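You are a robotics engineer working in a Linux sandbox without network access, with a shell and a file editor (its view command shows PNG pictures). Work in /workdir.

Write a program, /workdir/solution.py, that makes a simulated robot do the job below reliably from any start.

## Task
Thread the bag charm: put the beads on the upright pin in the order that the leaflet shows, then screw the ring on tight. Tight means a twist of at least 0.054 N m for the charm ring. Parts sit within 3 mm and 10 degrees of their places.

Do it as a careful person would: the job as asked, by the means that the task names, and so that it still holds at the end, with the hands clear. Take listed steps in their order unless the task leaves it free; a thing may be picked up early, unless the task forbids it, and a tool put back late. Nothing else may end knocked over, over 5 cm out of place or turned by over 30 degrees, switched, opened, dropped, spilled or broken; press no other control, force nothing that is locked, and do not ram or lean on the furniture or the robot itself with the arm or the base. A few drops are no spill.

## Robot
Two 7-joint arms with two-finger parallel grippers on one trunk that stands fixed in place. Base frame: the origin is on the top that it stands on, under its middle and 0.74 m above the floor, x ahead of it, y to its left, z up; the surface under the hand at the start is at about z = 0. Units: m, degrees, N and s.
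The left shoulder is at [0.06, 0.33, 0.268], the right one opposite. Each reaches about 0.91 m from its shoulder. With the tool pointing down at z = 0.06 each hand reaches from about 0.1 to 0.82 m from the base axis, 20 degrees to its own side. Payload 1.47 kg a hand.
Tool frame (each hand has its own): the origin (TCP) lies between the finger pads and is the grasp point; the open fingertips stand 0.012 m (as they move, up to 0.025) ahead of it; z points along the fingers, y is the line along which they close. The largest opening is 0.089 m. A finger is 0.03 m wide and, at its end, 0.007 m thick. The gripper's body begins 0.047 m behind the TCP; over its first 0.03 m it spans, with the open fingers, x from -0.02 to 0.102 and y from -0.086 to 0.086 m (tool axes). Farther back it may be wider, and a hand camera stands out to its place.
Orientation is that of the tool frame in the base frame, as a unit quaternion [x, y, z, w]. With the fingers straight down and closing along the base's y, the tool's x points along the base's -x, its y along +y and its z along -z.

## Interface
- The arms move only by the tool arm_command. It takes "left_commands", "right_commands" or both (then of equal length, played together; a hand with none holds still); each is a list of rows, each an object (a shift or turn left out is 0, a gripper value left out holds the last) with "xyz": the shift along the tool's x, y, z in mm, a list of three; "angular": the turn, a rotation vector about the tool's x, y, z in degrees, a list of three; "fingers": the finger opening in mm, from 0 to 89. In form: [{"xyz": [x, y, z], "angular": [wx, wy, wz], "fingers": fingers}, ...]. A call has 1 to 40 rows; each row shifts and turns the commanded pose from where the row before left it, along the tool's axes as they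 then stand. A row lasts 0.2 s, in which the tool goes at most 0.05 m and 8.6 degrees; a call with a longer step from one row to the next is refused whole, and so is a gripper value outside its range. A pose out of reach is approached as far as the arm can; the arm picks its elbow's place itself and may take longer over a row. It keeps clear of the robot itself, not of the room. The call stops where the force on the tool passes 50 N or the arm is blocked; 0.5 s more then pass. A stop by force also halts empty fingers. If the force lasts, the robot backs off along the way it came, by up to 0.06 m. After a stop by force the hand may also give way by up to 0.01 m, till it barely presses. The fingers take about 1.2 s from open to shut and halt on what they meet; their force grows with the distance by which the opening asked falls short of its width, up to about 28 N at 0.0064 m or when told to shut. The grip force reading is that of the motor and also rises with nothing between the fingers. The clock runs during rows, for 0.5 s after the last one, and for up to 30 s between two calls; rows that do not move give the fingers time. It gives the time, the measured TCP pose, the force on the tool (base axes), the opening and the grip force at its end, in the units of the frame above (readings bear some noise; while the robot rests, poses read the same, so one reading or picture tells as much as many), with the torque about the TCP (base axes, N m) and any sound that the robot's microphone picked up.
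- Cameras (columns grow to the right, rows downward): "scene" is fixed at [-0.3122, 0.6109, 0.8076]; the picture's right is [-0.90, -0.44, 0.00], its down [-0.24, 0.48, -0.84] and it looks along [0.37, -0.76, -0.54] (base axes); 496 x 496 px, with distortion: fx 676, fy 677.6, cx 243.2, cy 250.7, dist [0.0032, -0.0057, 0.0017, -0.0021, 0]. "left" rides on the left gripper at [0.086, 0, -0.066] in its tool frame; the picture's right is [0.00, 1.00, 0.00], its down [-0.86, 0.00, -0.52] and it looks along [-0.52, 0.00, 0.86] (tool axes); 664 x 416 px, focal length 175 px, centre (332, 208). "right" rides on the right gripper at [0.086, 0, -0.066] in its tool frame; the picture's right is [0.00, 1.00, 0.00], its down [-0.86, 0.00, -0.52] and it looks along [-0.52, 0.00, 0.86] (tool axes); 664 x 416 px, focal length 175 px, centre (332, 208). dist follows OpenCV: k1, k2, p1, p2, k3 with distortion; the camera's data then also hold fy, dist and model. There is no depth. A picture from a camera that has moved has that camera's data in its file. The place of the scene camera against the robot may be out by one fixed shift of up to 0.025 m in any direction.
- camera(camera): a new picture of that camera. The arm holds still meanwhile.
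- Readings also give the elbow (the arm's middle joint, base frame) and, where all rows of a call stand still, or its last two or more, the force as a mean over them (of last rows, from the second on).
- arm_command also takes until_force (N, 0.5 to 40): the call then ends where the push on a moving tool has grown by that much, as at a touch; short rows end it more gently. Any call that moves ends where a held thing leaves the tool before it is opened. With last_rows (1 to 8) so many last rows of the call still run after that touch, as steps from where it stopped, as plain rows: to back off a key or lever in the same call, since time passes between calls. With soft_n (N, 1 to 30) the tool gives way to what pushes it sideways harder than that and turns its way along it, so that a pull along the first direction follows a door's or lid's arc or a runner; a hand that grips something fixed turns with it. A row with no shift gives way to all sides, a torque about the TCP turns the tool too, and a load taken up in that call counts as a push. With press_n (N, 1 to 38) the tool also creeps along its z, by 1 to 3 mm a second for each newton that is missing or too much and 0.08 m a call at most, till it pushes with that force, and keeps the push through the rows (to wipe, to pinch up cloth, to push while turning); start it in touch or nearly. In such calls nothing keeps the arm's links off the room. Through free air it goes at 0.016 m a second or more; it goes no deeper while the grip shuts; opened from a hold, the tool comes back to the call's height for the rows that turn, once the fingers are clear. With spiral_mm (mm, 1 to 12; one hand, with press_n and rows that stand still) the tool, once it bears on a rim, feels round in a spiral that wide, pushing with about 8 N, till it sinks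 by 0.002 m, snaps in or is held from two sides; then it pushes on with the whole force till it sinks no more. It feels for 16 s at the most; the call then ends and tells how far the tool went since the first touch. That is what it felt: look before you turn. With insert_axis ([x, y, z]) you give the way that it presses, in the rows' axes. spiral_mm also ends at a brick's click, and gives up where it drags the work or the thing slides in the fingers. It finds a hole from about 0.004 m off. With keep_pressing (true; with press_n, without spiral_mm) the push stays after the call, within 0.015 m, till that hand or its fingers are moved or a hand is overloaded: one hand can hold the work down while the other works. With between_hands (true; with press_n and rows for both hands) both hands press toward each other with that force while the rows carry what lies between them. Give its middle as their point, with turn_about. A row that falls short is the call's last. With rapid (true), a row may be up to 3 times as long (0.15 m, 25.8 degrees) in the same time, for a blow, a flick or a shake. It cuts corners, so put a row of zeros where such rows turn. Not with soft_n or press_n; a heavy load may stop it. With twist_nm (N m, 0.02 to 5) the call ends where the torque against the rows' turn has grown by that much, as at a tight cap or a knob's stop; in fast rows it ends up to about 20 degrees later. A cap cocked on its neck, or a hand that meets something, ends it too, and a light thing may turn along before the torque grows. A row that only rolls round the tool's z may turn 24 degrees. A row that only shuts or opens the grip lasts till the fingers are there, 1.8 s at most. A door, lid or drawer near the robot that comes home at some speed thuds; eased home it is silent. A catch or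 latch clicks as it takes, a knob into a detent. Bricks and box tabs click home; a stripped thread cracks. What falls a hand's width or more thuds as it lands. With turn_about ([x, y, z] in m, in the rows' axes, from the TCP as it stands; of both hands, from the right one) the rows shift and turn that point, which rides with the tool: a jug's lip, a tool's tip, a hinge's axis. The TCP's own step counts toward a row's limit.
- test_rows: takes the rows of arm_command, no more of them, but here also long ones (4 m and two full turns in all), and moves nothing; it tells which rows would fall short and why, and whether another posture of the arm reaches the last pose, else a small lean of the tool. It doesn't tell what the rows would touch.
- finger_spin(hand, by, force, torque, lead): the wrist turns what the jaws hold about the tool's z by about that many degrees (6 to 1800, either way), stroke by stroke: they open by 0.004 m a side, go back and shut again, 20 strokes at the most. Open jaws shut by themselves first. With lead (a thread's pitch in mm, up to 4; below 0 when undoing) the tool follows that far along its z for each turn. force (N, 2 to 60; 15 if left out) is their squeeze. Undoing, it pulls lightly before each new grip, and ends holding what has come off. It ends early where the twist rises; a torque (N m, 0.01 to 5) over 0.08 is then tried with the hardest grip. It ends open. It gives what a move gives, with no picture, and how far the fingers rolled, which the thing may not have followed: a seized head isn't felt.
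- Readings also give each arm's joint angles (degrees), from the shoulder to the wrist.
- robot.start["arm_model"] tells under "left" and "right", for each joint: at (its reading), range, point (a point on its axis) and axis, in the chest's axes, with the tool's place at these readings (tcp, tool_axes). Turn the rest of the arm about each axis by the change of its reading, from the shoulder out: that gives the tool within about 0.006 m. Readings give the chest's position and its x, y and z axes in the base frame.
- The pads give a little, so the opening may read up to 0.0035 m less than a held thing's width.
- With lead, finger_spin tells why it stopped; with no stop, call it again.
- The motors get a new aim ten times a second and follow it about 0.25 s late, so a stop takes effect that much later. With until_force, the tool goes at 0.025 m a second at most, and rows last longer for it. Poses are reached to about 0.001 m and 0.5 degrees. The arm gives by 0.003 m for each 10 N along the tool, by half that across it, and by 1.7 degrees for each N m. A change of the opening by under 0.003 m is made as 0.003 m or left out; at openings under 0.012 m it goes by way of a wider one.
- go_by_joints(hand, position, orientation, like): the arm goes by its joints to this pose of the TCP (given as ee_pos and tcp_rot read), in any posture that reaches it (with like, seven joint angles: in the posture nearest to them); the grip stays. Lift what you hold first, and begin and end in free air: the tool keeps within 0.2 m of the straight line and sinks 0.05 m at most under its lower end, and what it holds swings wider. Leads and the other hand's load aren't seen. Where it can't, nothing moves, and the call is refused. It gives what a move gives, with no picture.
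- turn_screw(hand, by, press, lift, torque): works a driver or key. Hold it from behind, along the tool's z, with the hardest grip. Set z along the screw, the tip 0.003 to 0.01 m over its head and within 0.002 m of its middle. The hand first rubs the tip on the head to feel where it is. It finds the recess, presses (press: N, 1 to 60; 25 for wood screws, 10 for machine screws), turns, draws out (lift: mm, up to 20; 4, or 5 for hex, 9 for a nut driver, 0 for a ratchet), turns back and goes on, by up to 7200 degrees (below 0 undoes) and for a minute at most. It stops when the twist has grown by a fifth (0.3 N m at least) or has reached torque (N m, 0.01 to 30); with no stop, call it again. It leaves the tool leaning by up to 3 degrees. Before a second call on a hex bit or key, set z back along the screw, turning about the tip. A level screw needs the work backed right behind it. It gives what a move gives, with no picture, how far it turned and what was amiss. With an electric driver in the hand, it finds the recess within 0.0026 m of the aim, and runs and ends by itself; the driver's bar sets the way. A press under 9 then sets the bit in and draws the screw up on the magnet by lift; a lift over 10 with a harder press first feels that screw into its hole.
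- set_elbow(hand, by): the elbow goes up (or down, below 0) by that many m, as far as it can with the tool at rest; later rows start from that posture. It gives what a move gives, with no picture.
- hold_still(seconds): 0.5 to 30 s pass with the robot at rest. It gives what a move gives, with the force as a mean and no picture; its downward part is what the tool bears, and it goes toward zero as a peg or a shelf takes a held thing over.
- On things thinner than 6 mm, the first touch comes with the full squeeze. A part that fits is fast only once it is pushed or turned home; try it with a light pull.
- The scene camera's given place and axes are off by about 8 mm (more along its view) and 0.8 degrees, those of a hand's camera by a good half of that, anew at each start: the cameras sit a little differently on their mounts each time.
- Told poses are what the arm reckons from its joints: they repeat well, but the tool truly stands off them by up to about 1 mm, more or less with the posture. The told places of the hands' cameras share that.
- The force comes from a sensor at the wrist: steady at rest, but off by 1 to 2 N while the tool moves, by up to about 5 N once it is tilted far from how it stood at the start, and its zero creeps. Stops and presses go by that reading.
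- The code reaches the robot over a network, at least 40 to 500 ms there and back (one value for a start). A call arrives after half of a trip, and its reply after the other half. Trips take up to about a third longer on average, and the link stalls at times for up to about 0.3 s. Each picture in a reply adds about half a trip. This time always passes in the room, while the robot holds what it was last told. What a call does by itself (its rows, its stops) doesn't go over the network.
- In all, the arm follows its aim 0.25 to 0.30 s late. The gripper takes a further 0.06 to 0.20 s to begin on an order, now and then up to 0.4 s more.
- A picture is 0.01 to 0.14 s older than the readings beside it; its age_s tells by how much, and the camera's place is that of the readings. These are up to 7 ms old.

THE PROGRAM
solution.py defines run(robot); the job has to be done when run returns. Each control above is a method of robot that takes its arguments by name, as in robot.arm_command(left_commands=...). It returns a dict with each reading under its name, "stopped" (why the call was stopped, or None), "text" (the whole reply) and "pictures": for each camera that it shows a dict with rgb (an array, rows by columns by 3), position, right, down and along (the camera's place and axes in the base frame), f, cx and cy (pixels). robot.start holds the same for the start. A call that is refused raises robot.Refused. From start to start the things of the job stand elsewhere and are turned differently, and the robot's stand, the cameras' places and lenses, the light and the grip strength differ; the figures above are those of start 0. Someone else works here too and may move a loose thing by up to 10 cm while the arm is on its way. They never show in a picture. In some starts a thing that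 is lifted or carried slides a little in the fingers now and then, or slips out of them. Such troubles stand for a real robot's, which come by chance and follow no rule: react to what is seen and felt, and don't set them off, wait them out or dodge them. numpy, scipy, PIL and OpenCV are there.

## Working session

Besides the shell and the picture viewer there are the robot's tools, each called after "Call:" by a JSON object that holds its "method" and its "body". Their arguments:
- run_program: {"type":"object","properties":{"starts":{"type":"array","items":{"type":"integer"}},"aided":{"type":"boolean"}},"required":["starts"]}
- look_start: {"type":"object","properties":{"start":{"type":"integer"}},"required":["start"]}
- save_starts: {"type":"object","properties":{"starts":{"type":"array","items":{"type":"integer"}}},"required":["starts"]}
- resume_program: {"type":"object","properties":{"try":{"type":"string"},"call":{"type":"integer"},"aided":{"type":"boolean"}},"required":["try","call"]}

Start 0 reads:
time: 0.0
left_ee_pos: [0.32, -0.0251, 0.3794]
left_tcp_rot: [0.0, 1.0, 0.0, -0.001]
left_contact_force: [0.0, 0.0, 0.0]
left_torque: [0.0, 0.0, 0.0]
left_grip_width: 0.0887
left_grip_force: 0.1
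left_joint angles: [41.8, -6.7, 11.0, 99.3, 1.3, 87.4, -127.3]
left_elbow: [0.066, 0.3109, 0.5648]
right_ee_pos: [0.0682, -0.7307, 0.2982]
right_tcp_rot: [0.0, 1.0, -0.001, 0.001]
right_contact_force: [0.0, 0.0, 0.0]
right_torque: [0.0, 0.0, 0.0]
right_grip_width: 0.0887
right_grip_force: 0.1
right_joint angles: [-79.7, -15.4, -8.1, 121.1, -2.2, 74.0, 93.0]
right_elbow: [0.0478, -0.3041, 0.564]
chest position: [0.0003, 0.0001, 0.268]
chest axes: [[1.0, 0.0, 0.0], [0.0, 1.0, 0.0], [0.0, 0.0, 1.0]]
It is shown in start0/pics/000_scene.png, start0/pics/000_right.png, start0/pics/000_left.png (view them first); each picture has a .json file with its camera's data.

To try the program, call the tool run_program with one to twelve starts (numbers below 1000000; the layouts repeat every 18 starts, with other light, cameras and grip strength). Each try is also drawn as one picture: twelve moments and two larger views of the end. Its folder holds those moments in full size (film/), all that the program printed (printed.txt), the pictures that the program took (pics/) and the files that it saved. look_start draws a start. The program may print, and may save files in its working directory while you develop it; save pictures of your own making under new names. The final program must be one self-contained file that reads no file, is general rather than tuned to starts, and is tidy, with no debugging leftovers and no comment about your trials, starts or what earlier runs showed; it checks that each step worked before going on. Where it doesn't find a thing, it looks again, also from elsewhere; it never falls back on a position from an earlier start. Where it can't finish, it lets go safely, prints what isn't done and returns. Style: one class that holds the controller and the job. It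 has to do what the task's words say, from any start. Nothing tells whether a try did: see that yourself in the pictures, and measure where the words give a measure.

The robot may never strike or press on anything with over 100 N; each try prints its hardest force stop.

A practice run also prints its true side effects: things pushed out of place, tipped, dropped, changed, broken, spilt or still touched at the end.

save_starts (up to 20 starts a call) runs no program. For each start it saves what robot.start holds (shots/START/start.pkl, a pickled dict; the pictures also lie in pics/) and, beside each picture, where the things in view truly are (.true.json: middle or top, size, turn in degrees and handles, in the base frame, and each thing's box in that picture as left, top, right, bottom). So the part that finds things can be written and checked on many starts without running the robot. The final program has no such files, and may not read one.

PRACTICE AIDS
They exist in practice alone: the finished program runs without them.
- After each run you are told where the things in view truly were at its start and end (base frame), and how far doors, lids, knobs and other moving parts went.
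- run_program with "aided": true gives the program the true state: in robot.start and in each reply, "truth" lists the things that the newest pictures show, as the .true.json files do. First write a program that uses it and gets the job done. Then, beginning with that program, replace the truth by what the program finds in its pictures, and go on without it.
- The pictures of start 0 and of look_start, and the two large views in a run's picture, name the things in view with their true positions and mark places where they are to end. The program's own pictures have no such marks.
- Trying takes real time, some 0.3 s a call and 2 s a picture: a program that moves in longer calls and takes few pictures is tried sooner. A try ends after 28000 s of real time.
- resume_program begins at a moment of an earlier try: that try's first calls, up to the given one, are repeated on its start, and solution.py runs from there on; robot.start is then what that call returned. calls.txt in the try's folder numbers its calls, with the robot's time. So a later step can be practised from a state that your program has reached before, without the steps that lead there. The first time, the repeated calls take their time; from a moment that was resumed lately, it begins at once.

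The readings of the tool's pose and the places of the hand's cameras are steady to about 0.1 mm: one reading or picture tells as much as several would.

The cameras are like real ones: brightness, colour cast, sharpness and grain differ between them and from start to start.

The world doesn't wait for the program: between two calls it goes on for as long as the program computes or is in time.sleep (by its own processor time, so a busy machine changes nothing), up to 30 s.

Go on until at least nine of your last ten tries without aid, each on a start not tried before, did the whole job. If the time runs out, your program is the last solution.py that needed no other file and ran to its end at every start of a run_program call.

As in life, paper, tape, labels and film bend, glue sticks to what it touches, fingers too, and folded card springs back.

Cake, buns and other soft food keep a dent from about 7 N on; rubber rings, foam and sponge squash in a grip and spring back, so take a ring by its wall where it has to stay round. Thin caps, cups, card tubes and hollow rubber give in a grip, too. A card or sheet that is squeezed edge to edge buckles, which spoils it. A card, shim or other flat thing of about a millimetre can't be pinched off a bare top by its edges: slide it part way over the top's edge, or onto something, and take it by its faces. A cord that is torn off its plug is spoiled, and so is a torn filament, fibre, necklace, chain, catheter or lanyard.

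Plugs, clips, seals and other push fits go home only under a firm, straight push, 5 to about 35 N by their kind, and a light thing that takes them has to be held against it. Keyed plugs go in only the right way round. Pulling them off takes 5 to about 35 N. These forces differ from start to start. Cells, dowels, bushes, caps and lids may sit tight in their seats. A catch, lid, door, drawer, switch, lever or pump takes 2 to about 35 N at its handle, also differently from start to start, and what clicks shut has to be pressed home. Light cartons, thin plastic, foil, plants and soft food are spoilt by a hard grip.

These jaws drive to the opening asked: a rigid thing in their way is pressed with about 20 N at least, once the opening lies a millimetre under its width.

```bash
cd /workdir; ls -laR . | head -50; cat start0/pics/*.json
```

```text
.:
total 16
drwxr-xr-x  4 agent agent 4096 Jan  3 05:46 .
drwxr-xr-x 22 root  root  4096 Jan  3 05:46 ..
drwxr-xr-x  2 agent agent 4096 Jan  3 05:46 pics
drwxr-xr-x  3 agent agent 4096 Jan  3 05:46 start0

./pics:
total 8
drwxr-xr-x 2 agent agent 4096 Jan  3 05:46 .
drwxr-xr-x 4 agent agent 4096 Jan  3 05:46 ..

./start0:
total 12
drwxr-xr-x 3 agent agent 4096 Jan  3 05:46 .
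drwxr-xr-x 4 agent agent 4096 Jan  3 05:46 ..
drwxr-xr-x 2 agent agent 4096 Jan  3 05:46 pics

./start0/pics:
total 1132
drwxr-xr-x 2 agent agent   4096 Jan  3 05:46 .
drwxr-xr-x 3 agent agent   4096 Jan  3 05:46 ..
-rw-r--r-- 1 agent agent    196 Jan  1  1970 000_left.json
-rw-r--r-- 1 agent agent 378864 Jan  1  1970 000_left.png
-rw-r--r-- 1 agent agent    198 Jan  1  1970 000_right.json
-rw-r--r-- 1 agent agent 407397 Jan  1  1970 000_right.png
-rw-r--r-- 1 agent agent    279 Jan  1  1970 000_scene.json
-rw-r--r-- 1 agent agent 347717 Jan  1  1970 000_scene.png
{"position": [0.2336, -0.0256, 0.4466], "right": [0.0003, 1.0, 0.0007], "down": [0.8565, -0.0006, 0.5162], "along": [0.5162, 0.0005, -0.8565], "f": 174.9, "cx": 332.0, "cy": 208.0, "age_s": 0.054}{"position": [-0.0171, -0.7306, 0.3644], "right": [0.0002, 1.0, -0.0007], "down": [0.8552, 0.0002, 0.5182], "along": [0.5182, -0.0006, -0.8552], "f": 174.9, "cx": 332.0, "cy": 208.0, "age_s": 0.051}{"position": [-0.3122, 0.6109, 0.8076], "right": [-0.8974, -0.4411, 0.0], "down": [-0.2368, 0.4817, -0.8437], "along": [0.3722, -0.7572, -0.5368], "f": 676.0, "cx": 243.2, "cy": 250.7, "fy": 677.6, "dist": [0.0032, -0.0057, 0.0017, -0.0021, 0], "model": "radial", "age_s": 0.082}
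```

View /workdir/start0/pics/000_scene.png

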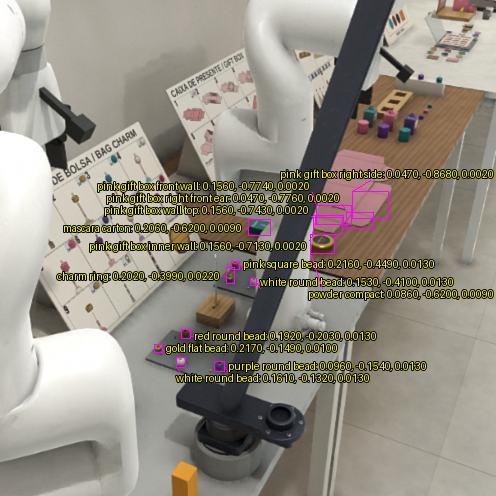

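View /workdir/start0/pics/000_left.png

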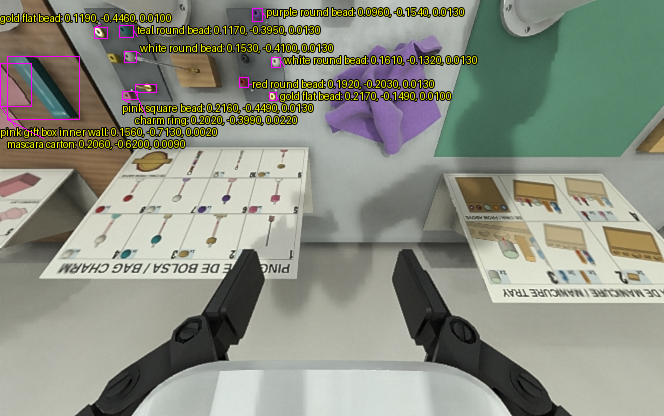

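View /workdir/start0/pics/000_right.png

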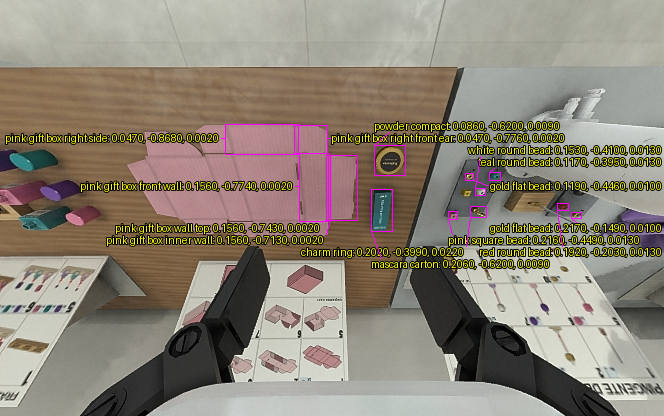

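Call:
{"method": "save_starts", "body": {"starts": [0,1,2,3,4,5,6,7,8,9,10,11,12,13,14,15,16,17]}}

```text
shots/0: start.pkl, pics/000_scene.true.json, pics/000_right.true.json, pics/000_left.true.json
shots/1: start.pkl, pics/000_scene.true.json, pics/000_right.true.json, pics/000_left.true.json
shots/2: start.pkl, pics/000_scene.true.json, pics/000_right.true.json, pics/000_left.true.json
shots/3: start.pkl, pics/000_scene.true.json, pics/000_right.true.json, pics/000_left.true.json
shots/4: start.pkl, pics/000_scene.true.json, pics/000_right.true.json, pics/000_left.true.json
shots/5: start.pkl, pics/000_scene.true.json, pics/000_right.true.json, pics/000_left.true.json
shots/6: start.pkl, pics/000_scene.true.json, pics/000_right.true.json, pics/000_left.true.json
shots/7: start.pkl, pics/000_scene.true.json, pics/000_right.true.json, pics/000_left.true.json
shots/8: start.pkl, pics/000_scene.true.json, pics/000_right.true.json, pics/000_left.true.json
shots/9: start.pkl, pics/000_scene.true.json, pics/000_right.true.json, pics/000_left.true.json
shots/10: start.pkl, pics/000_scene.true.json, pics/000_right.true.json, pics/000_left.true.json
shots/11: start.pkl, pics/000_scene.true.json, pics/000_right.true.json, pics/000_left.true.json
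shots/12: start.pkl, pics/000_scene.true.json, pics/000_right.true.json, pics/000_left.true.json
shots/13: start.pkl, pics/000_scene.true.json, pics/000_right.true.json, pics/000_left.true.json
shots/14: start.pkl, pics/000_scene.true.json, pics/000_right.true.json, pics/000_left.true.json
shots/15: start.pkl, pics/000_scene.true.json, pics/000_right.true.json, pics/000_left.true.json
shots/16: start.pkl, pics/000_scene.true.json, pics/000_right.true.json, pics/000_left.true.json
shots/17: start.pkl, pics/000_scene.true.json, pics/000_right.true.json, pics/000_left.true.json
```

```bash
cd /workdir; ls shots/0 shots/0/pics; cat shots/0/pics/000_left.true.json; echo; nproc; free -g; python3 -c "
import pickle,numpy as np,cv2,scipy,sys
print(sys.version,cv2.__version__,scipy.__version__,np.__version__)
d=pickle.load(open('shots/0/start.pkl','rb'))
for k,v in d.items():
    if k=='pictures':
        for c,p in v.items(): print(c,{a:(b if a!='rgb' else b.shape) for a,b in p.items()})
    else: print(k,v)
"; pip list 2>/dev/null
```

```text
shots/0:
pics
start.pkl

shots/0/pics:
000_left.json
000_left.png
000_left.true.json
000_right.json
000_right.png
000_right.true.json
000_scene.json
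000_scene.png
000_scene.true.json
{"time_s": 0.0, "things": [{"name": "gold flat bead", "centre": [0.217, -0.149, 0.01], "size": [0.014, 0.013, 0.008], "yaw": -92.0, "tilt": 0, "foot_top_z": [0.006, 0.014], "box": [269, 92, 276, 100]}, {"name": "teal round bead", "centre": [0.117, -0.395, 0.013], "size": [0.016, 0.015, 0.014], "yaw": -93.0, "tilt": 0, "foot_top_z": [0.006, 0.02], "box": [119, 25, 133, 37]}, {"name": "white round bead", "centre": [0.161, -0.132, 0.013], "size": [0.016, 0.015, 0.014], "yaw": -87.0, "tilt": 0, "foot_top_z": [0.006, 0.02], "box": [271, 57, 280, 67]}, {"name": "pink square bead", "centre": [0.216, -0.449, 0.013], "size": [0.013, 0.013, 0.013], "yaw": -86.0, "tilt": 0, "foot_top_z": [0.006, 0.019], "box": [122, 91, 137, 99]}, {"name": "purple round bead", "centre": [0.096, -0.154, 0.013], "size": [0.016, 0.015, 0.014], "yaw": -117.0, "tilt": 0, "foot_top_z": [0.006, 0.02], "box": [252, 8, 262, 21]}, {"name": "white round bead", "centre": [0.153, -0.41, 0.013], "size": [0.016, 0.015, 0.014], "yaw": -89.0, "tilt": 0, "foot_top_z": [0.006, 0.02], "box": [124, 51, 136, 62]}, {"name": "red round bead", "centre": [0.192, -0.203, 0.013], "size": [0.016, 0.015, 0.014], "yaw": -90.0, "tilt": 0, "foot_top_z": [0.006, 0.02], "box": [239, 77, 248, 87]}, {"name": "gold flat bead", "centre": [0.119, -0.446, 0.01], "size": [0.014, 0.013, 0.008], "yaw": -70.0, "tilt": 0, "foot_top_z": [0.006, 0.014], "box": [94, 27, 107, 38]}, {"name": "charm ring", "centre": [0.202, -0.399, 0.022], "size": [0.023, 0.014, 0.033], "yaw": -103.0, "tilt": 0, "foot_top_z": [0.006, 0.039], "box": [135, 84, 156, 92]}, {"name": "pink gift box right front ear", "centre": [0.047, -0.776, 0.002], "handles": [[0.051, -0.753, 0.002]], "moves": "turns", "axis": [1.0, 0.0, 0.0], "pivot": [0.046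, -0.805, 0.002], "now": -0.0, "shut_open": [90.0, 0.0]}, {"name": "pink gift box wall top", "centre": [0.156, -0.743, 0.002], "moves": "turns", "axis": [1.0, 0.0, 0.0], "pivot": [0.156, -0.747, 0.002], "now": -0.0, "shut_open": [90.0, 0.0]}, {"name": "pink gift box inner wall", "centre": [0.156, -0.713, 0.002], "handles": [[0.156, -0.694, 0.002]], "moves": "turns", "axis": [1.0, 0.0, 0.0], "pivot": [0.156, -0.74, 0.002], "now": -0.0, "shut_open": [90.0, 0.0], "box": [0, 63, 31, 106]}, {"name": "powder compact", "centre": [0.086, -0.62, 0.009], "size": [0.056, 0.056, 0.018], "yaw": -90.0, "tilt": 0, "foot_top_z": [0.0, 0.018]}, {"name": "pink gift box front wall", "centre": [0.156, -0.774, 0.002], "moves": "turns", "axis": [1.0, 0.0, 0.0], "pivot": [0.156, -0.802, 0.002], "now": -0.0, "shut_open": [90.0, 0.0]}, {"name": "pink gift box right side", "centre": [0.047, -0.868, 0.002], "moves": "turns", "axis": [0.0, 1.0, 0.0], "pivot": [0.074, -0.868, 0.002], "now": -0.0, "shut_open": [90.0, 0.0]}, {"name": "mascara carton", "centre": [0.206, -0.62, 0.009], "size": [0.036, 0.105, 0.018], "yaw": -87.0, "tilt": 0, "foot_top_z": [0.0, 0.018], "box": [7, 56, 79, 119]}]}
2
               total        used        free      shared  buff/cache   available
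Mem:               3           0           3           0           0           3
Swap:              0           0           0
3.13.15 (main, Aug  5 2026, 12:25:43) [GCC 15.3.0] 4.12.0 1.16.1 2.3.5
stopped None
text time: 0.0
left_ee_pos: [0.32, -0.0251, 0.3794]
left_tcp_rot: [0.0, 1.0, 0.0, -0.001]
left_contact_force: [0.0, 0.0, 0.0]
left_torque: [0.0, 0.0, 0.0]
left_grip_width: 0.0887
left_grip_force: 0.1
left_joint angles: [41.8, -6.7, 11.0, 99.3, 1.3, 87.4, -127.3]
left_elbow: [0.066, 0.3109, 0.5648]
right_ee_pos: [0.0682, -0.7307, 0.2982]
right_tcp_rot: [0.0, 1.0, -0.001, 0.001]
right_contact_force: [0.0, 0.0, 0.0]
right_torque: [0.0, 0.0, 0.0]
right_grip_width: 0.0887
right_grip_force: 0.1
right_joint angles: [-79.7, -15.4, -8.1, 121.1, -2.2, 74.0, 93.0]
right_elbow: [0.0478, -0.3041, 0.564]
chest position: [0.0003, 0.0001, 0.268]
chest axes: [[1.0, 0.0, 0.0], [0.0, 1.0, 0.0], [0.0, 0.0, 1.0]]
time 0.0
left_ee_pos [0.32, -0.0251, 0.3794]
left_tcp_rot [0.0, 1.0, 0.0, -0.001]
left_contact_force [0.0, 0.0, 0.0]
left_torque [0.0, 0.0, 0.0]
left_grip_width 0.0887
left_grip_force 0.1
left_joint angles [41.8, -6.7, 11.0, 99.3, 1.3, 87.4, -127.3]
left_elbow [0.066, 0.3109, 0.5648]
right_ee_pos [0.0682, -0.7307, 0.2982]
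right_tcp_rot [0.0, 1.0, -0.001, 0.001]
right_contact_force [0.0, 0.0, 0.0]
right_torque [0.0, 0.0, 0.0]
right_grip_width 0.0887
right_grip_force 0.1
right_joint angles [-79.7, -15.4, -8.1, 121.1, -2.2, 74.0, 93.0]
right_elbow [0.0478, -0.3041, 0.564]
chest position [0.0003, 0.0001, 0.268]
chest axes [[1.0, 0.0, 0.0], [0.0, 1.0, 0.0], [0.0, 0.0, 1.0]]
scene {'position': array([-0.3122,  0.6109,  0.8076]), 'right': array([-0.8974, -0.4411,  0.    ]), 'down': array([-0.2368,  0.4817, -0.8437]), 'along': array([ 0.3722, -0.7572, -0.5368]), 'f': 676.0, 'cx': 243.2, 'cy': 250.7, 'fy': 677.6, 'dist': array([ 0.0032, -0.0057,  0.0017, -0.0021,  0.    ]), 'model': 'radial', 'age_s': 0.082, 'rgb': (496, 496, 3)}
right {'position': array([-0.0171, -0.7306,  0.3644]), 'right': array([ 2.e-04,  1.e+00, -7.e-04]), 'down': array([8.552e-01, 2.000e-04, 5.182e-01]), 'along': array([ 5.182e-01, -6.000e-04, -8.552e-01]), 'f': 174.9, 'cx': 332.0, 'cy': 208.0, 'age_s': 0.051, 'rgb': (416, 664, 3)}
left {'position': array([ 0.2336, -0.0256,  0.4466]), 'right': array([3.e-04, 1.e+00, 7.e-04]), 'down': array([ 8.565e-01, -6.000e-04,  5.162e-01]), 'along': array([ 5.162e-01,  5.000e-04, -8.565e-01]), 'f': 174.9, 'cx': 332.0, 'cy': 208.0, 'age_s': 0.054, 'rgb': (416, 664, 3)}
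arm_model {'left': {'at': [41.8, -6.7, 11.02, 99.27, 1.33, 87.38, -127.29], 'range': [[-175.0, 175.0], [-116.0, 118.0], [-175.0, 175.0], [-3.0, 181.0], [-175.0, 175.0], [-95.0, 178.0], [-175.0, 175.0]], 'point': [[0.06, 0.33, 0.0], [0.06, 0.33, 0.0], [0.0345, 0.3528, 0.291], [0.066, 0.3112, 0.297], [0.2742, 0.0351, 0.3584], [0.2742, 0.0351, 0.3584], [0.3201, -0.0253, 0.2613]], 'axis': [[0.0, 0.0, -1.0], [0.6665, 0.7455, 0.0], [0.0869, -0.0777, -0.9932], [0.7958, 0.6052, 0.0223], [-0.6055, 0.7945, 0.047], [0.7953, 0.6062, -0.0008], [0.0015, -0.0005, 1.0]], 'slides': [False, False, False, False, False, False, False], 'tcp': [0.3199, -0.0252, 0.1115], 'tool_axes': [[-1.0, -0.0005, 0.0015], [-0.0005, 1.0, 0.0005], [-0.0015, 0.0005, -1.0]]}, 'right': {'at': [-79.71, -15.37, -8.1, 121.13, -2.16, 74.04, 93.04], 'range': [[-175.0, 175.0], [-116.0, 118.0], [-175.0, 175.0], [-3.0, 181.0], [-175.0, 175.0], [-95.0, 178.0], [-175.0, 175.0]], 'point': [[0.06, -0.33, 0.0], [0.06, -0.33, 0.0], [0.0461, -0.2536, 0.2826], [0.0478, -0.3042, 0.2963], [0.0637, -0.6545, 0.277], [0.0637, -0.6545, 0.277], [0.0679, -0.7305, 0.1801]], 'axis': [[0.0, 0.0, 1.0], [0.9839, 0.1787, 0.0], [-0.0474, 0.2607, 0.9643], [0.9984, 0.0433, 0.0373], [0.0519, -0.9603, -0.274], [0.9986, 0.0536, 0.0011], [0.0012, -0.001, -1.0]], 'slides': [False, False, False, False, False, False, False], 'tcp': [0.0681, -0.7306, 0.0303], 'tool_axes': [[-1.0, -0.0006, -0.0012], [-0.0006, 1.0, -0.001], [0.0012, -0.001, -1.0]]}}
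```

```bash
cd /workdir; cat > summ.py <<'E'
import json,pickle,sys,numpy as np,cv2
ims=[];ls=[];rs=[]
for s in range(18):
    d=pickle.load(open(f'shots/{s}/start.pkl','rb'))
    th={}
    for c in ['scene','left','right']:
        for t in json.load(open(f'shots/{s}/pics/000_{c}.true.json'))['things']:
            th[(t['name'],tuple(t['centre']) if 'centre' in t else str(t))]=t
    print('start',s,d['left_ee_pos'],d['right_ee_pos'],d['scene']['position'],d['chest position'], d['left']['f'], d['right']['f'])
    for k,t in th.items():
        if 'bead' in k[0] or 'charm' in k[0] or 'pin ' in k[0]: print('   ',t['name'],t['centre'],t.get('size'),t.get('yaw'))
    print('   others:',[k[0] for k in th if not('bead' in k[0] or 'charm' in k[0])])
    ims.append(d['scene']['rgb']);ls.append(d['left']['rgb']);rs.append(d['right']['rgb'])
for n in range(3):
    cv2.imwrite(f'pics/sc{n}.png',np.vstack([np.hstack(ims[n*6+i*3:n*6+i*3+3]) for i in range(2)])[...,::-1])
E
python3 summ.py
```

```text
Traceback (most recent call last):
  File "/workdir/summ.py", line 9, in <module>
    print('start',s,d['left_ee_pos'],d['right_ee_pos'],d['scene']['position'],d['chest position'], d['left']['f'], d['right']['f'])
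                                                       ~^^^^^^^^^
KeyError: 'scene'
```

```bash
cd /workdir; sed -i "s/d\['scene'\]/d['pictures']['scene']/g; s/d\['left'\]/d['pictures']['left']/g; s/d\['right'\]/d['pictures']['right']/g" summ.py; python3 summ.py
```

```text
start 0 [0.32, -0.0251, 0.3794] [0.0682, -0.7307, 0.2982] [-0.3122  0.6109  0.8076] [0.0003, 0.0001, 0.268] 174.9 174.9
    gold flat bead [0.217, -0.149, 0.01] [0.014, 0.013, 0.008] -92.0
    teal round bead [0.117, -0.395, 0.013] [0.016, 0.015, 0.014] -93.0
    white round bead [0.161, -0.132, 0.013] [0.016, 0.015, 0.014] -87.0
    pink square bead [0.216, -0.449, 0.013] [0.013, 0.013, 0.013] -86.0
    purple round bead [0.096, -0.154, 0.013] [0.016, 0.015, 0.014] -117.0
    white round bead [0.153, -0.41, 0.013] [0.016, 0.015, 0.014] -89.0
    red round bead [0.192, -0.203, 0.013] [0.016, 0.015, 0.014] -90.0
    gold flat bead [0.119, -0.446, 0.01] [0.014, 0.013, 0.008] -70.0
    charm ring [0.202, -0.399, 0.022] [0.023, 0.014, 0.033] -103.0
   others: ['pink gift box right front ear', 'pink gift box wall top', 'pink gift box inner wall', 'powder compact', 'pink gift box front wall', 'pink gift box right side', 'mascara carton']
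start 1 [0.3693, 0.4569, 0.345] [0.4335, -0.3295, 0.3457] [0.6253 0.0107 1.0686] [-0.0002, 0.0002, 0.268] 174.9 174.9
    gold flat bead [0.447, 0.186, 0.01] [0.014, 0.013, 0.008] 63.0
    teal round bead [0.633, 0.342, 0.013] [0.016, 0.015, 0.014] 51.0
    white round bead [0.398, 0.214, 0.013] [0.016, 0.015, 0.014] 59.0
    pink square bead [0.587, 0.468, 0.013] [0.013, 0.013, 0.013] 44.0
    purple round bead [0.486, 0.218, 0.013] [0.016, 0.015, 0.014] 45.0
    white round bead [0.603, 0.394, 0.013] [0.016, 0.015, 0.014] 45.0
    red round bead [0.398, 0.274, 0.013] [0.016, 0.015, 0.014] 49.0
    gold flat bead [0.65, 0.382, 0.01] [0.014, 0.013, 0.008] 47.0
    charm ring [0.56, 0.412, 0.022] [0.023, 0.014, 0.033] 43.0
    bag charm leaflet [0.334, 0.491, 0.133] [0.42, 0.193, 0.265] 40.0
    charm pin [0.504, 0.33, 0.073] [0.022, 0.01, 0.134] 45.0
    black round bead [0.448, 0.245, 0.013] [0.016, 0.015, 0.014] 45.0
    yellow square bead [0.624, 0.422, 0.013] [0.013, 0.013, 0.013] 45.0
   others: ['nail buffer block', 'pink polish bottle']
start 2 [0.3876, -0.0498, 0.3394] [0.068, -0.7303, 0.3701] [-0.1212 -0.0568  0.7491] [-0.0001, 0.0001, 0.268] 174.9 174.9
    gold flat bead [0.196, -0.136, 0.01] [0.014, 0.013, 0.008] -89.0
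    teal round bead [0.121, -0.396, 0.013] [0.016, 0.015, 0.014] -89.0
    white round bead [0.115, -0.149, 0.013] [0.016, 0.015, 0.014] -91.0
    pink square bead [0.186, -0.448, 0.013] [0.013, 0.013, 0.013] -89.0
    purple round bead [0.115, -0.197, 0.013] [0.016, 0.015, 0.014] -73.0
    white round bead [0.159, -0.402, 0.013] [0.016, 0.015, 0.014] -92.0
    red round bead [0.187, -0.191, 0.013] [0.016, 0.015, 0.014] -87.0
    gold flat bead [0.099, -0.435, 0.01] [0.014, 0.013, 0.008] -95.0
    charm ring [0.199, -0.382, 0.022] [0.023, 0.014, 0.033] -63.0
    bag charm leaflet [0.404, -0.262, 0.133] [0.42, 0.193, 0.265] -77.0
   others: ['pink gift box right front ear', 'powder compact', 'pink gift box wall top', 'pink gift box inner wall', 'pink gift box front wall', 'pink gift box right side']
start 3 [0.3912, -0.0191, 0.3626] [0.0687, -0.7304, 0.2752] [ 0.0682 -1.1992  0.503 ] [-0.0001, 0.0, 0.2681] 174.9 174.9
    gold flat bead [0.214, -0.131, 0.01] [0.014, 0.013, 0.008] -91.0
    teal round bead [0.096, -0.41, 0.013] [0.016, 0.015, 0.014] -90.0
    white round bead [0.144, -0.142, 0.013] [0.016, 0.015, 0.014] -86.0
    pink square bead [0.217, -0.426, 0.013] [0.013, 0.013, 0.013] -94.0
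    purple round bead [0.119, -0.199, 0.013] [0.016, 0.015, 0.014] -75.0
    white round bead [0.146, -0.39, 0.013] [0.016, 0.015, 0.014] -98.0
    red round bead [0.202, -0.166, 0.013] [0.016, 0.015, 0.014] -89.0
    gold flat bead [0.126, -0.424, 0.01] [0.014, 0.013, 0.008] -94.0
    charm ring [0.194, -0.381, 0.022] [0.023, 0.014, 0.033] -73.0
   others: ['pink gift box right front ear', 'pink gift box wall top', 'pink gift box inner wall', 'powder compact', 'pink gift box front wall', 'pink gift box right side', 'pink gift box']
start 4 [0.3163, -0.0486, 0.3672] [0.0683, -0.7307, 0.3325] [-0.1012 -0.0496  0.7547] [-0.0001, -0.0, 0.2679] 174.9 174.9
    gold flat bead [0.203, -0.149, 0.01] [0.014, 0.013, 0.008] -84.0
    teal round bead [0.096, -0.419, 0.013] [0.016, 0.015, 0.014] -66.0
    white round bead [0.135, -0.132, 0.013] [0.016, 0.015, 0.014] -80.0
    pink square bead [0.186, -0.454, 0.013] [0.013, 0.013, 0.013] -89.0
    purple round bead [0.093, -0.183, 0.013] [0.016, 0.015, 0.014] -100.0
    white round bead [0.145, -0.405, 0.013] [0.016, 0.015, 0.014] -76.0
    red round bead [0.201, -0.198, 0.013] [0.016, 0.015, 0.014] -111.0
    gold flat bead [0.113, -0.453, 0.01] [0.014, 0.013, 0.008] -85.0
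    charm ring [0.21, -0.405, 0.022] [0.023, 0.014, 0.033] -103.0
    bag charm leaflet [0.352, -0.212, 0.133] [0.42, 0.193, 0.265] -89.0
   others: ['pink gift box right front ear', 'powder compact', 'pink gift box wall top', 'pink gift box inner wall', 'pink gift box front wall', 'pink gift box right side']
start 5 [0.3885, -0.0483, 0.327] [0.0688, -0.7305, 0.3226] [-0.1212  0.3784  0.5284] [-0.0001, -0.0001, 0.2678] 174.9 174.9
    gold flat bead [0.197, -0.134, 0.01] [0.014, 0.013, 0.008] -91.0
    teal round bead [0.096, -0.406, 0.013] [0.016, 0.015, 0.014] -81.0
    white round bead [0.144, -0.152, 0.013] [0.016, 0.015, 0.014] -113.0
    pink square bead [0.192, -0.447, 0.013] [0.013, 0.013, 0.013] -90.0
    purple round bead [0.096, -0.183, 0.013] [0.016, 0.015, 0.014] -108.0
    white round bead [0.164, -0.396, 0.013] [0.016, 0.015, 0.014] -84.0
    red round bead [0.2, -0.169, 0.013] [0.016, 0.015, 0.014] -92.0
    gold flat bead [0.107, -0.448, 0.01] [0.014, 0.013, 0.008] -91.0
    charm ring [0.203, -0.407, 0.022] [0.023, 0.014, 0.033] -93.0
    bag charm leaflet [0.367, -0.265, 0.133] [0.42, 0.193, 0.265] -87.0
   others: ['pink gift box right front ear', 'powder compact', 'pink gift box wall top', 'pink gift box inner wall', 'pink gift box front wall', 'pink gift box right side']
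start 6 [0.4627, -0.0207, 0.2856] [0.0685, -0.7304, 0.2805] [0.0641 0.2714 0.7942] [0.0001, 0.0, 0.2679] 174.9 174.9
    gold flat bead [0.19, -0.141, 0.01] [0.014, 0.013, 0.008] -55.0
    teal round bead [0.12, -0.415, 0.013] [0.016, 0.015, 0.014] -101.0
    white round bead [0.13, -0.128, 0.013] [0.016, 0.015, 0.014] -92.0
    pink square bead [0.191, -0.43, 0.013] [0.013, 0.013, 0.013] -93.0
    purple round bead [0.111, -0.17, 0.013] [0.016, 0.015, 0.014] -96.0
    white round bead [0.156, -0.39, 0.013] [0.016, 0.015, 0.014] -90.0
    red round bead [0.206, -0.19, 0.013] [0.016, 0.015, 0.014] -90.0
    gold flat bead [0.126, -0.452, 0.01] [0.014, 0.013, 0.008] -92.0
    charm ring [0.197, -0.393, 0.022] [0.023, 0.014, 0.033] -99.0
    bag charm leaflet [0.382, -0.234, 0.133] [0.42, 0.193, 0.265] -106.0
   others: ['pink gift box right front ear', 'pink gift box wall top', 'pink gift box inner wall', 'powder compact', 'pink gift box front wall', 'pink gift box right side']
start 7 [0.4627, -0.0042, 0.3343] [0.0695, -0.73, 0.3358] [-0.2254  0.3673  0.553 ] [-0.0, 0.0, 0.2681] 174.9 174.9
    gold flat bead [0.191, -0.138, 0.01] [0.014, 0.013, 0.008] -89.0
    teal round bead [0.124, -0.398, 0.013] [0.016, 0.015, 0.014] -85.0
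    white round bead [0.116, -0.154, 0.013] [0.016, 0.015, 0.014] -85.0
    pink square bead [0.215, -0.44, 0.013] [0.013, 0.013, 0.013] -78.0
    purple round bead [0.116, -0.193, 0.013] [0.016, 0.015, 0.014] -95.0
    white round bead [0.161, -0.38, 0.013] [0.016, 0.015, 0.014] -99.0
    red round bead [0.191, -0.189, 0.013] [0.016, 0.015, 0.014] -90.0
    gold flat bead [0.112, -0.434, 0.01] [0.014, 0.013, 0.008] -114.0
    charm ring [0.199, -0.381, 0.022] [0.023, 0.014, 0.033] -79.0
    bag charm leaflet [0.351, -0.198, 0.133] [0.42, 0.193, 0.265] -86.0
   others: ['pink gift box right front ear', 'powder compact', 'pink gift box wall top', 'pink gift box inner wall', 'pink gift box front wall', 'pink gift box right side']
start 8 [0.3889, -0.0452, 0.303] [0.0686, -0.7303, 0.3257] [-0.0747  0.2299  0.7627] [0.0002, -0.0, 0.268] 174.9 174.9
    gold flat bead [0.217, -0.146, 0.01] [0.014, 0.013, 0.008] -84.0
    teal round bead [0.109, -0.402, 0.013] [0.016, 0.015, 0.014] -103.0
    white round bead [0.122, -0.137, 0.013] [0.016, 0.015, 0.014] -111.0
    pink square bead [0.217, -0.453, 0.013] [0.013, 0.013, 0.013] -98.0
    purple round bead [0.113, -0.185, 0.013] [0.016, 0.015, 0.014] -105.0
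    white round bead [0.153, -0.408, 0.013] [0.016, 0.015, 0.014] -81.0
    red round bead [0.186, -0.159, 0.013] [0.016, 0.015, 0.014] -92.0
    gold flat bead [0.117, -0.438, 0.01] [0.014, 0.013, 0.008] -86.0
    charm ring [0.202, -0.404, 0.022] [0.023, 0.014, 0.033] -93.0
    bag charm leaflet [0.445, -0.269, 0.133] [0.42, 0.193, 0.265] -93.0
   others: ['pink gift box right front ear', 'powder compact', 'pink gift box wall top', 'pink gift box inner wall', 'pink gift box front wall', 'pink gift box right side']
start 9 [0.3173, -0.0436, 0.3804] [0.0676, -0.7303, 0.3784] [-0.1466  0.2114  0.7795] [0.0, -0.0, 0.268] 174.9 174.9
    gold flat bead [0.215, -0.152, 0.01] [0.014, 0.013, 0.008] -81.0
    teal round bead [0.116, -0.406, 0.013] [0.016, 0.015, 0.014] -84.0
    white round bead [0.129, -0.157, 0.013] [0.016, 0.015, 0.014] -87.0
    pink square bead [0.214, -0.445, 0.013] [0.013, 0.013, 0.013] -98.0
    purple round bead [0.108, -0.2, 0.013] [0.016, 0.015, 0.014] -89.0
    white round bead [0.15, -0.397, 0.013] [0.016, 0.015, 0.014] -88.0
    red round bead [0.216, -0.199, 0.013] [0.016, 0.015, 0.014] -87.0
    gold flat bead [0.094, -0.437, 0.01] [0.014, 0.013, 0.008] -89.0
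    charm ring [0.198, -0.387, 0.022] [0.023, 0.014, 0.033] -82.0
    bag charm leaflet [0.35, -0.26, 0.133] [0.42, 0.193, 0.265] -87.0
   others: ['pink gift box right front ear', 'powder compact', 'pink gift box wall top', 'pink gift box inner wall', 'pink gift box front wall', 'pink gift box right side']
start 10 [0.4622, -0.025, 0.3238] [0.0691, -0.7304, 0.3096] [-0.0635  0.2853  0.7499] [-0.0001, 0.0001, 0.2682] 174.9 174.9
    gold flat bead [0.188, -0.145, 0.01] [0.014, 0.013, 0.008] -93.0
    teal round bead [0.117, -0.405, 0.013] [0.016, 0.015, 0.014] -102.0
    white round bead [0.146, -0.134, 0.013] [0.016, 0.015, 0.014] -106.0
    pink square bead [0.202, -0.423, 0.013] [0.013, 0.013, 0.013] -87.0
    purple round bead [0.114, -0.18, 0.013] [0.016, 0.015, 0.014] -93.0
    white round bead [0.168, -0.388, 0.013] [0.016, 0.015, 0.014] -122.0
    red round bead [0.216, -0.19, 0.013] [0.016, 0.015, 0.014] -89.0
    gold flat bead [0.124, -0.44, 0.01] [0.014, 0.013, 0.008] -97.0
    charm ring [0.216, -0.382, 0.022] [0.023, 0.014, 0.033] -92.0
    bag charm leaflet [0.394, -0.182, 0.133] [0.42, 0.193, 0.265] -103.0
   others: ['pink gift box right front ear', 'pink gift box wall top', 'powder compact', 'pink gift box inner wall', 'pink gift box front wall', 'pink gift box right side']
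start 11 [0.4549, -0.086, 0.2975] [0.0693, -0.7304, 0.3598] [-0.0937  0.2358  0.7163] [0.0, 0.0002, 0.2679] 174.9 174.9
    gold flat bead [0.198, -0.157, 0.01] [0.014, 0.013, 0.008] -74.0
    teal round bead [0.113, -0.396, 0.013] [0.016, 0.015, 0.014] -88.0
    white round bead [0.14, -0.14, 0.013] [0.016, 0.015, 0.014] -99.0
    pink square bead [0.206, -0.44, 0.013] [0.013, 0.013, 0.013] -90.0
    purple round bead [0.104, -0.202, 0.013] [0.016, 0.015, 0.014] -88.0
    white round bead [0.153, -0.378, 0.013] [0.016, 0.015, 0.014] -96.0
    red round bead [0.188, -0.193, 0.013] [0.016, 0.015, 0.014] -92.0
    gold flat bead [0.114, -0.431, 0.01] [0.014, 0.013, 0.008] -106.0
    charm ring [0.206, -0.399, 0.022] [0.023, 0.014, 0.033] -101.0
    bag charm leaflet [0.383, -0.237, 0.133] [0.42, 0.193, 0.265] -106.0
   others: ['pink gift box right front ear', 'powder compact', 'pink gift box wall top', 'pink gift box inner wall', 'pink gift box front wall', 'pink gift box right side']
start 12 [0.455, -0.0838, 0.278] [0.0677, -0.7299, 0.2918] [-0.0846  0.1684  0.8014] [0.0002, -0.0001, 0.268] 174.9 174.9
    gold flat bead [0.198, -0.157, 0.01] [0.014, 0.013, 0.008] -104.0
    teal round bead [0.112, -0.401, 0.013] [0.016, 0.015, 0.014] -98.0
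    white round bead [0.139, -0.149, 0.013] [0.016, 0.015, 0.014] -107.0
    pink square bead [0.187, -0.439, 0.013] [0.013, 0.013, 0.013] -96.0
    purple round bead [0.097, -0.199, 0.013] [0.016, 0.015, 0.014] -77.0
    white round bead [0.148, -0.387, 0.013] [0.016, 0.015, 0.014] -103.0
    red round bead [0.205, -0.19, 0.013] [0.016, 0.015, 0.014] -92.0
    gold flat bead [0.126, -0.441, 0.01] [0.014, 0.013, 0.008] -73.0
    charm ring [0.197, -0.393, 0.022] [0.023, 0.014, 0.033] -86.0
    bag charm leaflet [0.453, -0.266, 0.133] [0.42, 0.193, 0.265] -83.0
   others: ['pink gift box right front ear', 'pink gift box wall top', 'pink gift box inner wall', 'powder compact', 'pink gift box front wall', 'pink gift box right side']
start 13 [0.368, 0.4864, 0.3051] [0.4338, -0.3295, 0.3047] [ 0.5951 -0.1495  1.0261] [-0.0003, 0.0001, 0.2679] 174.9 174.9
    gold flat bead [0.382, 0.221, 0.01] [0.014, 0.013, 0.008] 45.0
    teal round bead [0.62, 0.342, 0.013] [0.016, 0.015, 0.014] 50.0
    white round bead [0.424, 0.22, 0.013] [0.016, 0.015, 0.014] 38.0
    pink square bead [0.578, 0.461, 0.013] [0.013, 0.013, 0.013] 45.0
    purple round bead [0.465, 0.205, 0.013] [0.016, 0.015, 0.014] 37.0
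    white round bead [0.584, 0.376, 0.013] [0.016, 0.015, 0.014] 51.0
    red round bead [0.396, 0.266, 0.013] [0.016, 0.015, 0.014] 46.0
    gold flat bead [0.651, 0.377, 0.01] [0.014, 0.013, 0.008] 27.0
    charm ring [0.567, 0.421, 0.022] [0.023, 0.014, 0.033] 51.0
    bag charm leaflet [0.292, 0.514, 0.133] [0.42, 0.193, 0.265] 38.0
    charm pin [0.504, 0.33, 0.073] [0.022, 0.01, 0.134] 45.0
    black round bead [0.448, 0.245, 0.013] [0.016, 0.015, 0.014] 45.0
    yellow square bead [0.624, 0.422, 0.013] [0.013, 0.013, 0.013] 45.0
   others: ['nail buffer block', 'pink polish bottle']
start 14 [0.3852, -0.0692, 0.3357] [0.0686, -0.7303, 0.379] [-0.1038 -0.053   0.755 ] [-0.0001, -0.0001, 0.268] 174.9 174.9
    gold flat bead [0.2, -0.156, 0.01] [0.014, 0.013, 0.008] -78.0
    teal round bead [0.114, -0.395, 0.013] [0.016, 0.015, 0.014] -99.0
    white round bead [0.13, -0.154, 0.013] [0.016, 0.015, 0.014] -123.0
    pink square bead [0.205, -0.45, 0.013] [0.013, 0.013, 0.013] -82.0
    purple round bead [0.097, -0.188, 0.013] [0.016, 0.015, 0.014] -91.0
    white round bead [0.157, -0.39, 0.013] [0.016, 0.015, 0.014] -86.0
    red round bead [0.201, -0.197, 0.013] [0.016, 0.015, 0.014] -78.0
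    charm ring [0.19, -0.384, 0.022] [0.023, 0.014, 0.033] -100.0
    bag charm leaflet [0.392, -0.224, 0.133] [0.42, 0.193, 0.265] -81.0
   others: ['pink gift box right front ear', 'powder compact', 'pink gift box wall top', 'pink gift box inner wall', 'pink gift box front wall', 'pink gift box right side', 'mascara carton']
start 15 [0.3172, -0.0459, 0.3803] [0.0684, -0.7305, 0.3051] [-0.1055 -0.0541  0.7547] [0.0, -0.0, 0.2679] 174.9 174.9
    gold flat bead [0.188, -0.147, 0.01] [0.014, 0.013, 0.008] -93.0
    teal round bead [0.117, -0.399, 0.013] [0.016, 0.015, 0.014] -88.0
    white round bead [0.116, -0.154, 0.013] [0.016, 0.015, 0.014] -95.0
    pink square bead [0.216, -0.438, 0.013] [0.013, 0.013, 0.013] -100.0
    purple round bead [0.102, -0.197, 0.013] [0.016, 0.015, 0.014] -98.0
    white round bead [0.152, -0.379, 0.013] [0.016, 0.015, 0.014] -86.0
    red round bead [0.202, -0.182, 0.013] [0.016, 0.015, 0.014] -88.0
    gold flat bead [0.121, -0.431, 0.01] [0.014, 0.013, 0.008] -87.0
    charm ring [0.19, -0.383, 0.022] [0.023, 0.014, 0.033] -92.0
   others: ['pink gift box right front ear', 'pink gift box wall top', 'pink gift box inner wall', 'powder compact', 'pink gift box front wall', 'pink gift box right side', 'mascara carton']
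start 16 [0.4551, -0.0843, 0.2918] [0.0682, -0.7302, 0.348] [-0.09   -0.0459  0.7603] [-0.0001, -0.0002, 0.2679] 174.9 174.9
    gold flat bead [0.191, -0.136, 0.01] [0.014, 0.013, 0.008] -104.0
    teal round bead [0.109, -0.398, 0.013] [0.016, 0.015, 0.014] -85.0
    pink square bead [0.21, -0.427, 0.013] [0.013, 0.013, 0.013] -85.0
    white round bead [0.141, -0.401, 0.013] [0.016, 0.015, 0.014] -82.0
    gold flat bead [0.108, -0.454, 0.01] [0.014, 0.013, 0.008] -93.0
    charm ring [0.191, -0.382, 0.022] [0.023, 0.014, 0.033] -76.0
    bag charm leaflet [0.454, -0.239, 0.133] [0.42, 0.193, 0.265] -84.0
   others: ['pink gift box right front ear', 'powder compact', 'pink gift box wall top', 'pink gift box inner wall', 'pink gift box front wall', 'pink gift box right side', 'mascara carton', 'pink gift box', 'pink gift box left front ear']
start 17 [0.3903, -0.0255, 0.3783] [0.0682, -0.7305, 0.2794] [0.1354 0.4641 0.4992] [-0.0, 0.0, 0.2679] 174.9 174.9
    gold flat bead [0.198, -0.139, 0.01] [0.014, 0.013, 0.008] -100.0
    teal round bead [0.112, -0.414, 0.013] [0.016, 0.015, 0.014] -100.0
    white round bead [0.134, -0.132, 0.013] [0.016, 0.015, 0.014] -100.0
    pink square bead [0.192, -0.44, 0.013] [0.013, 0.013, 0.013] -84.0
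    purple round bead [0.092, -0.187, 0.013] [0.016, 0.015, 0.014] -97.0
    white round bead [0.145, -0.384, 0.013] [0.016, 0.015, 0.014] -81.0
    red round bead [0.197, -0.194, 0.013] [0.016, 0.015, 0.014] -122.0
    gold flat bead [0.109, -0.452, 0.01] [0.014, 0.013, 0.008] -96.0
    charm ring [0.187, -0.395, 0.022] [0.023, 0.014, 0.033] -83.0
   others: ['pink gift box right front ear', 'pink gift box wall top', 'pink gift box inner wall', 'powder compact', 'pink gift box front wall', 'pink gift box right side', 'pink gift box']
```

View /workdir/pics/sc0.png

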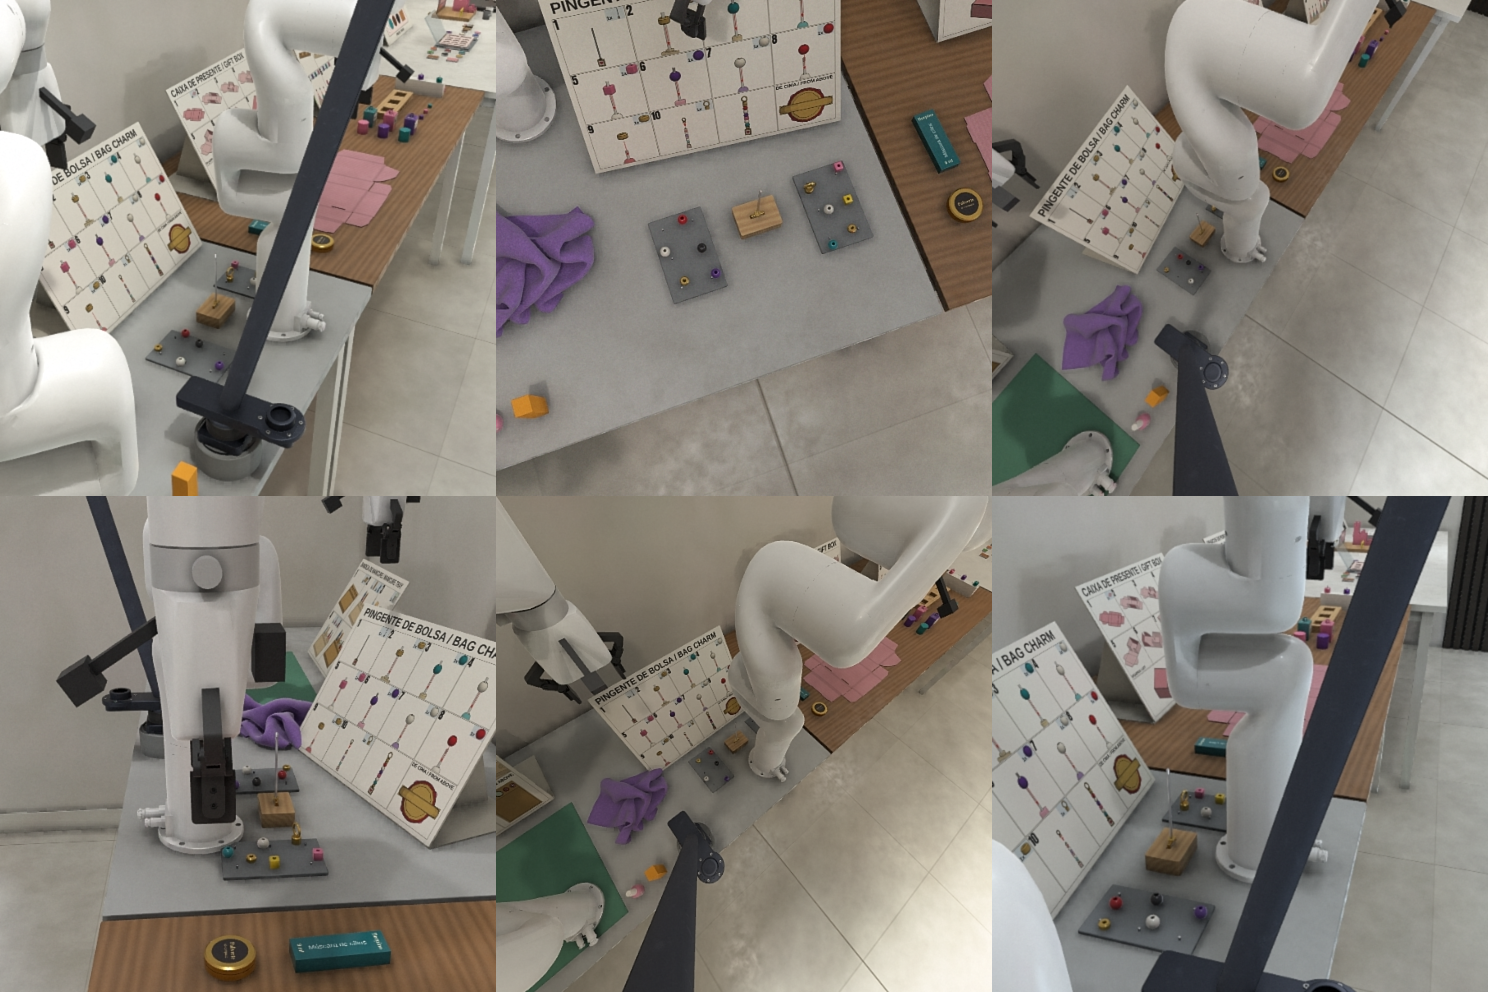

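View /workdir/pics/sc2.png

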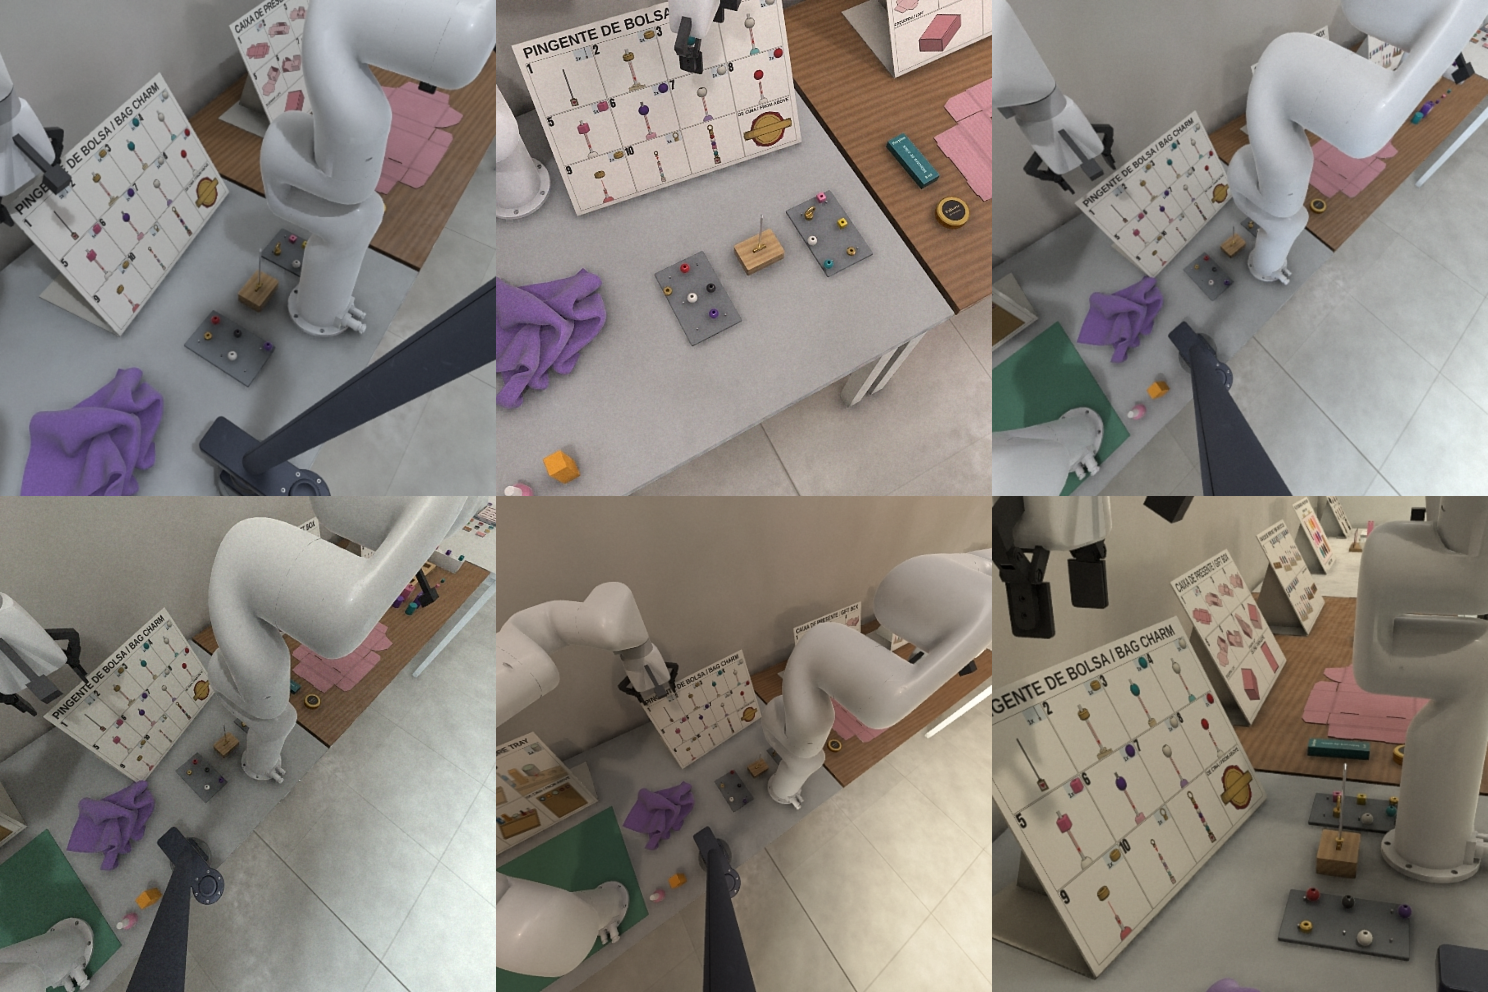

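Call:
{"method": "look_start", "body": {"start": 1}}

```text
time: 0.0
left_ee_pos: [0.3693, 0.4569, 0.345]
left_tcp_rot: [-0.001, 1.0, 0.0, 0.0]
left_contact_force: [0.0, 0.0, 0.0]
left_torque: [0.0, 0.0, 0.0]
left_grip_width: 0.0888
left_grip_force: 0.1
left_joint angles: [-58.6, -32.1, 26.6, 123.5, 13.8, 86.0, 143.4]
left_elbow: [0.019, 0.2191, 0.541]
right_ee_pos: [0.4335, -0.3295, 0.3457]
right_tcp_rot: [0.0, 1.0, 0.0, 0.0]
right_contact_force: [0.0, 0.0, 0.0]
right_torque: [0.0, 0.0, 0.0]
right_grip_width: 0.0888
right_grip_force: 0.1
right_joint angles: [67.9, -36.5, -48.5, 116.3, -26.5, 89.8, -154.3]
right_elbow: [0.0409, -0.4801, 0.5242]
chest position: [-0.0002, 0.0002, 0.268]
chest axes: [[1.0, 0.0008, 0.0], [-0.0008, 1.0, 0.0], [0.0, 0.0, 1.0]]
pictures: runs/002_start1/pics/000_scene.png, runs/002_start1/pics/000_right.png, runs/002_start1/pics/000_left.png
```

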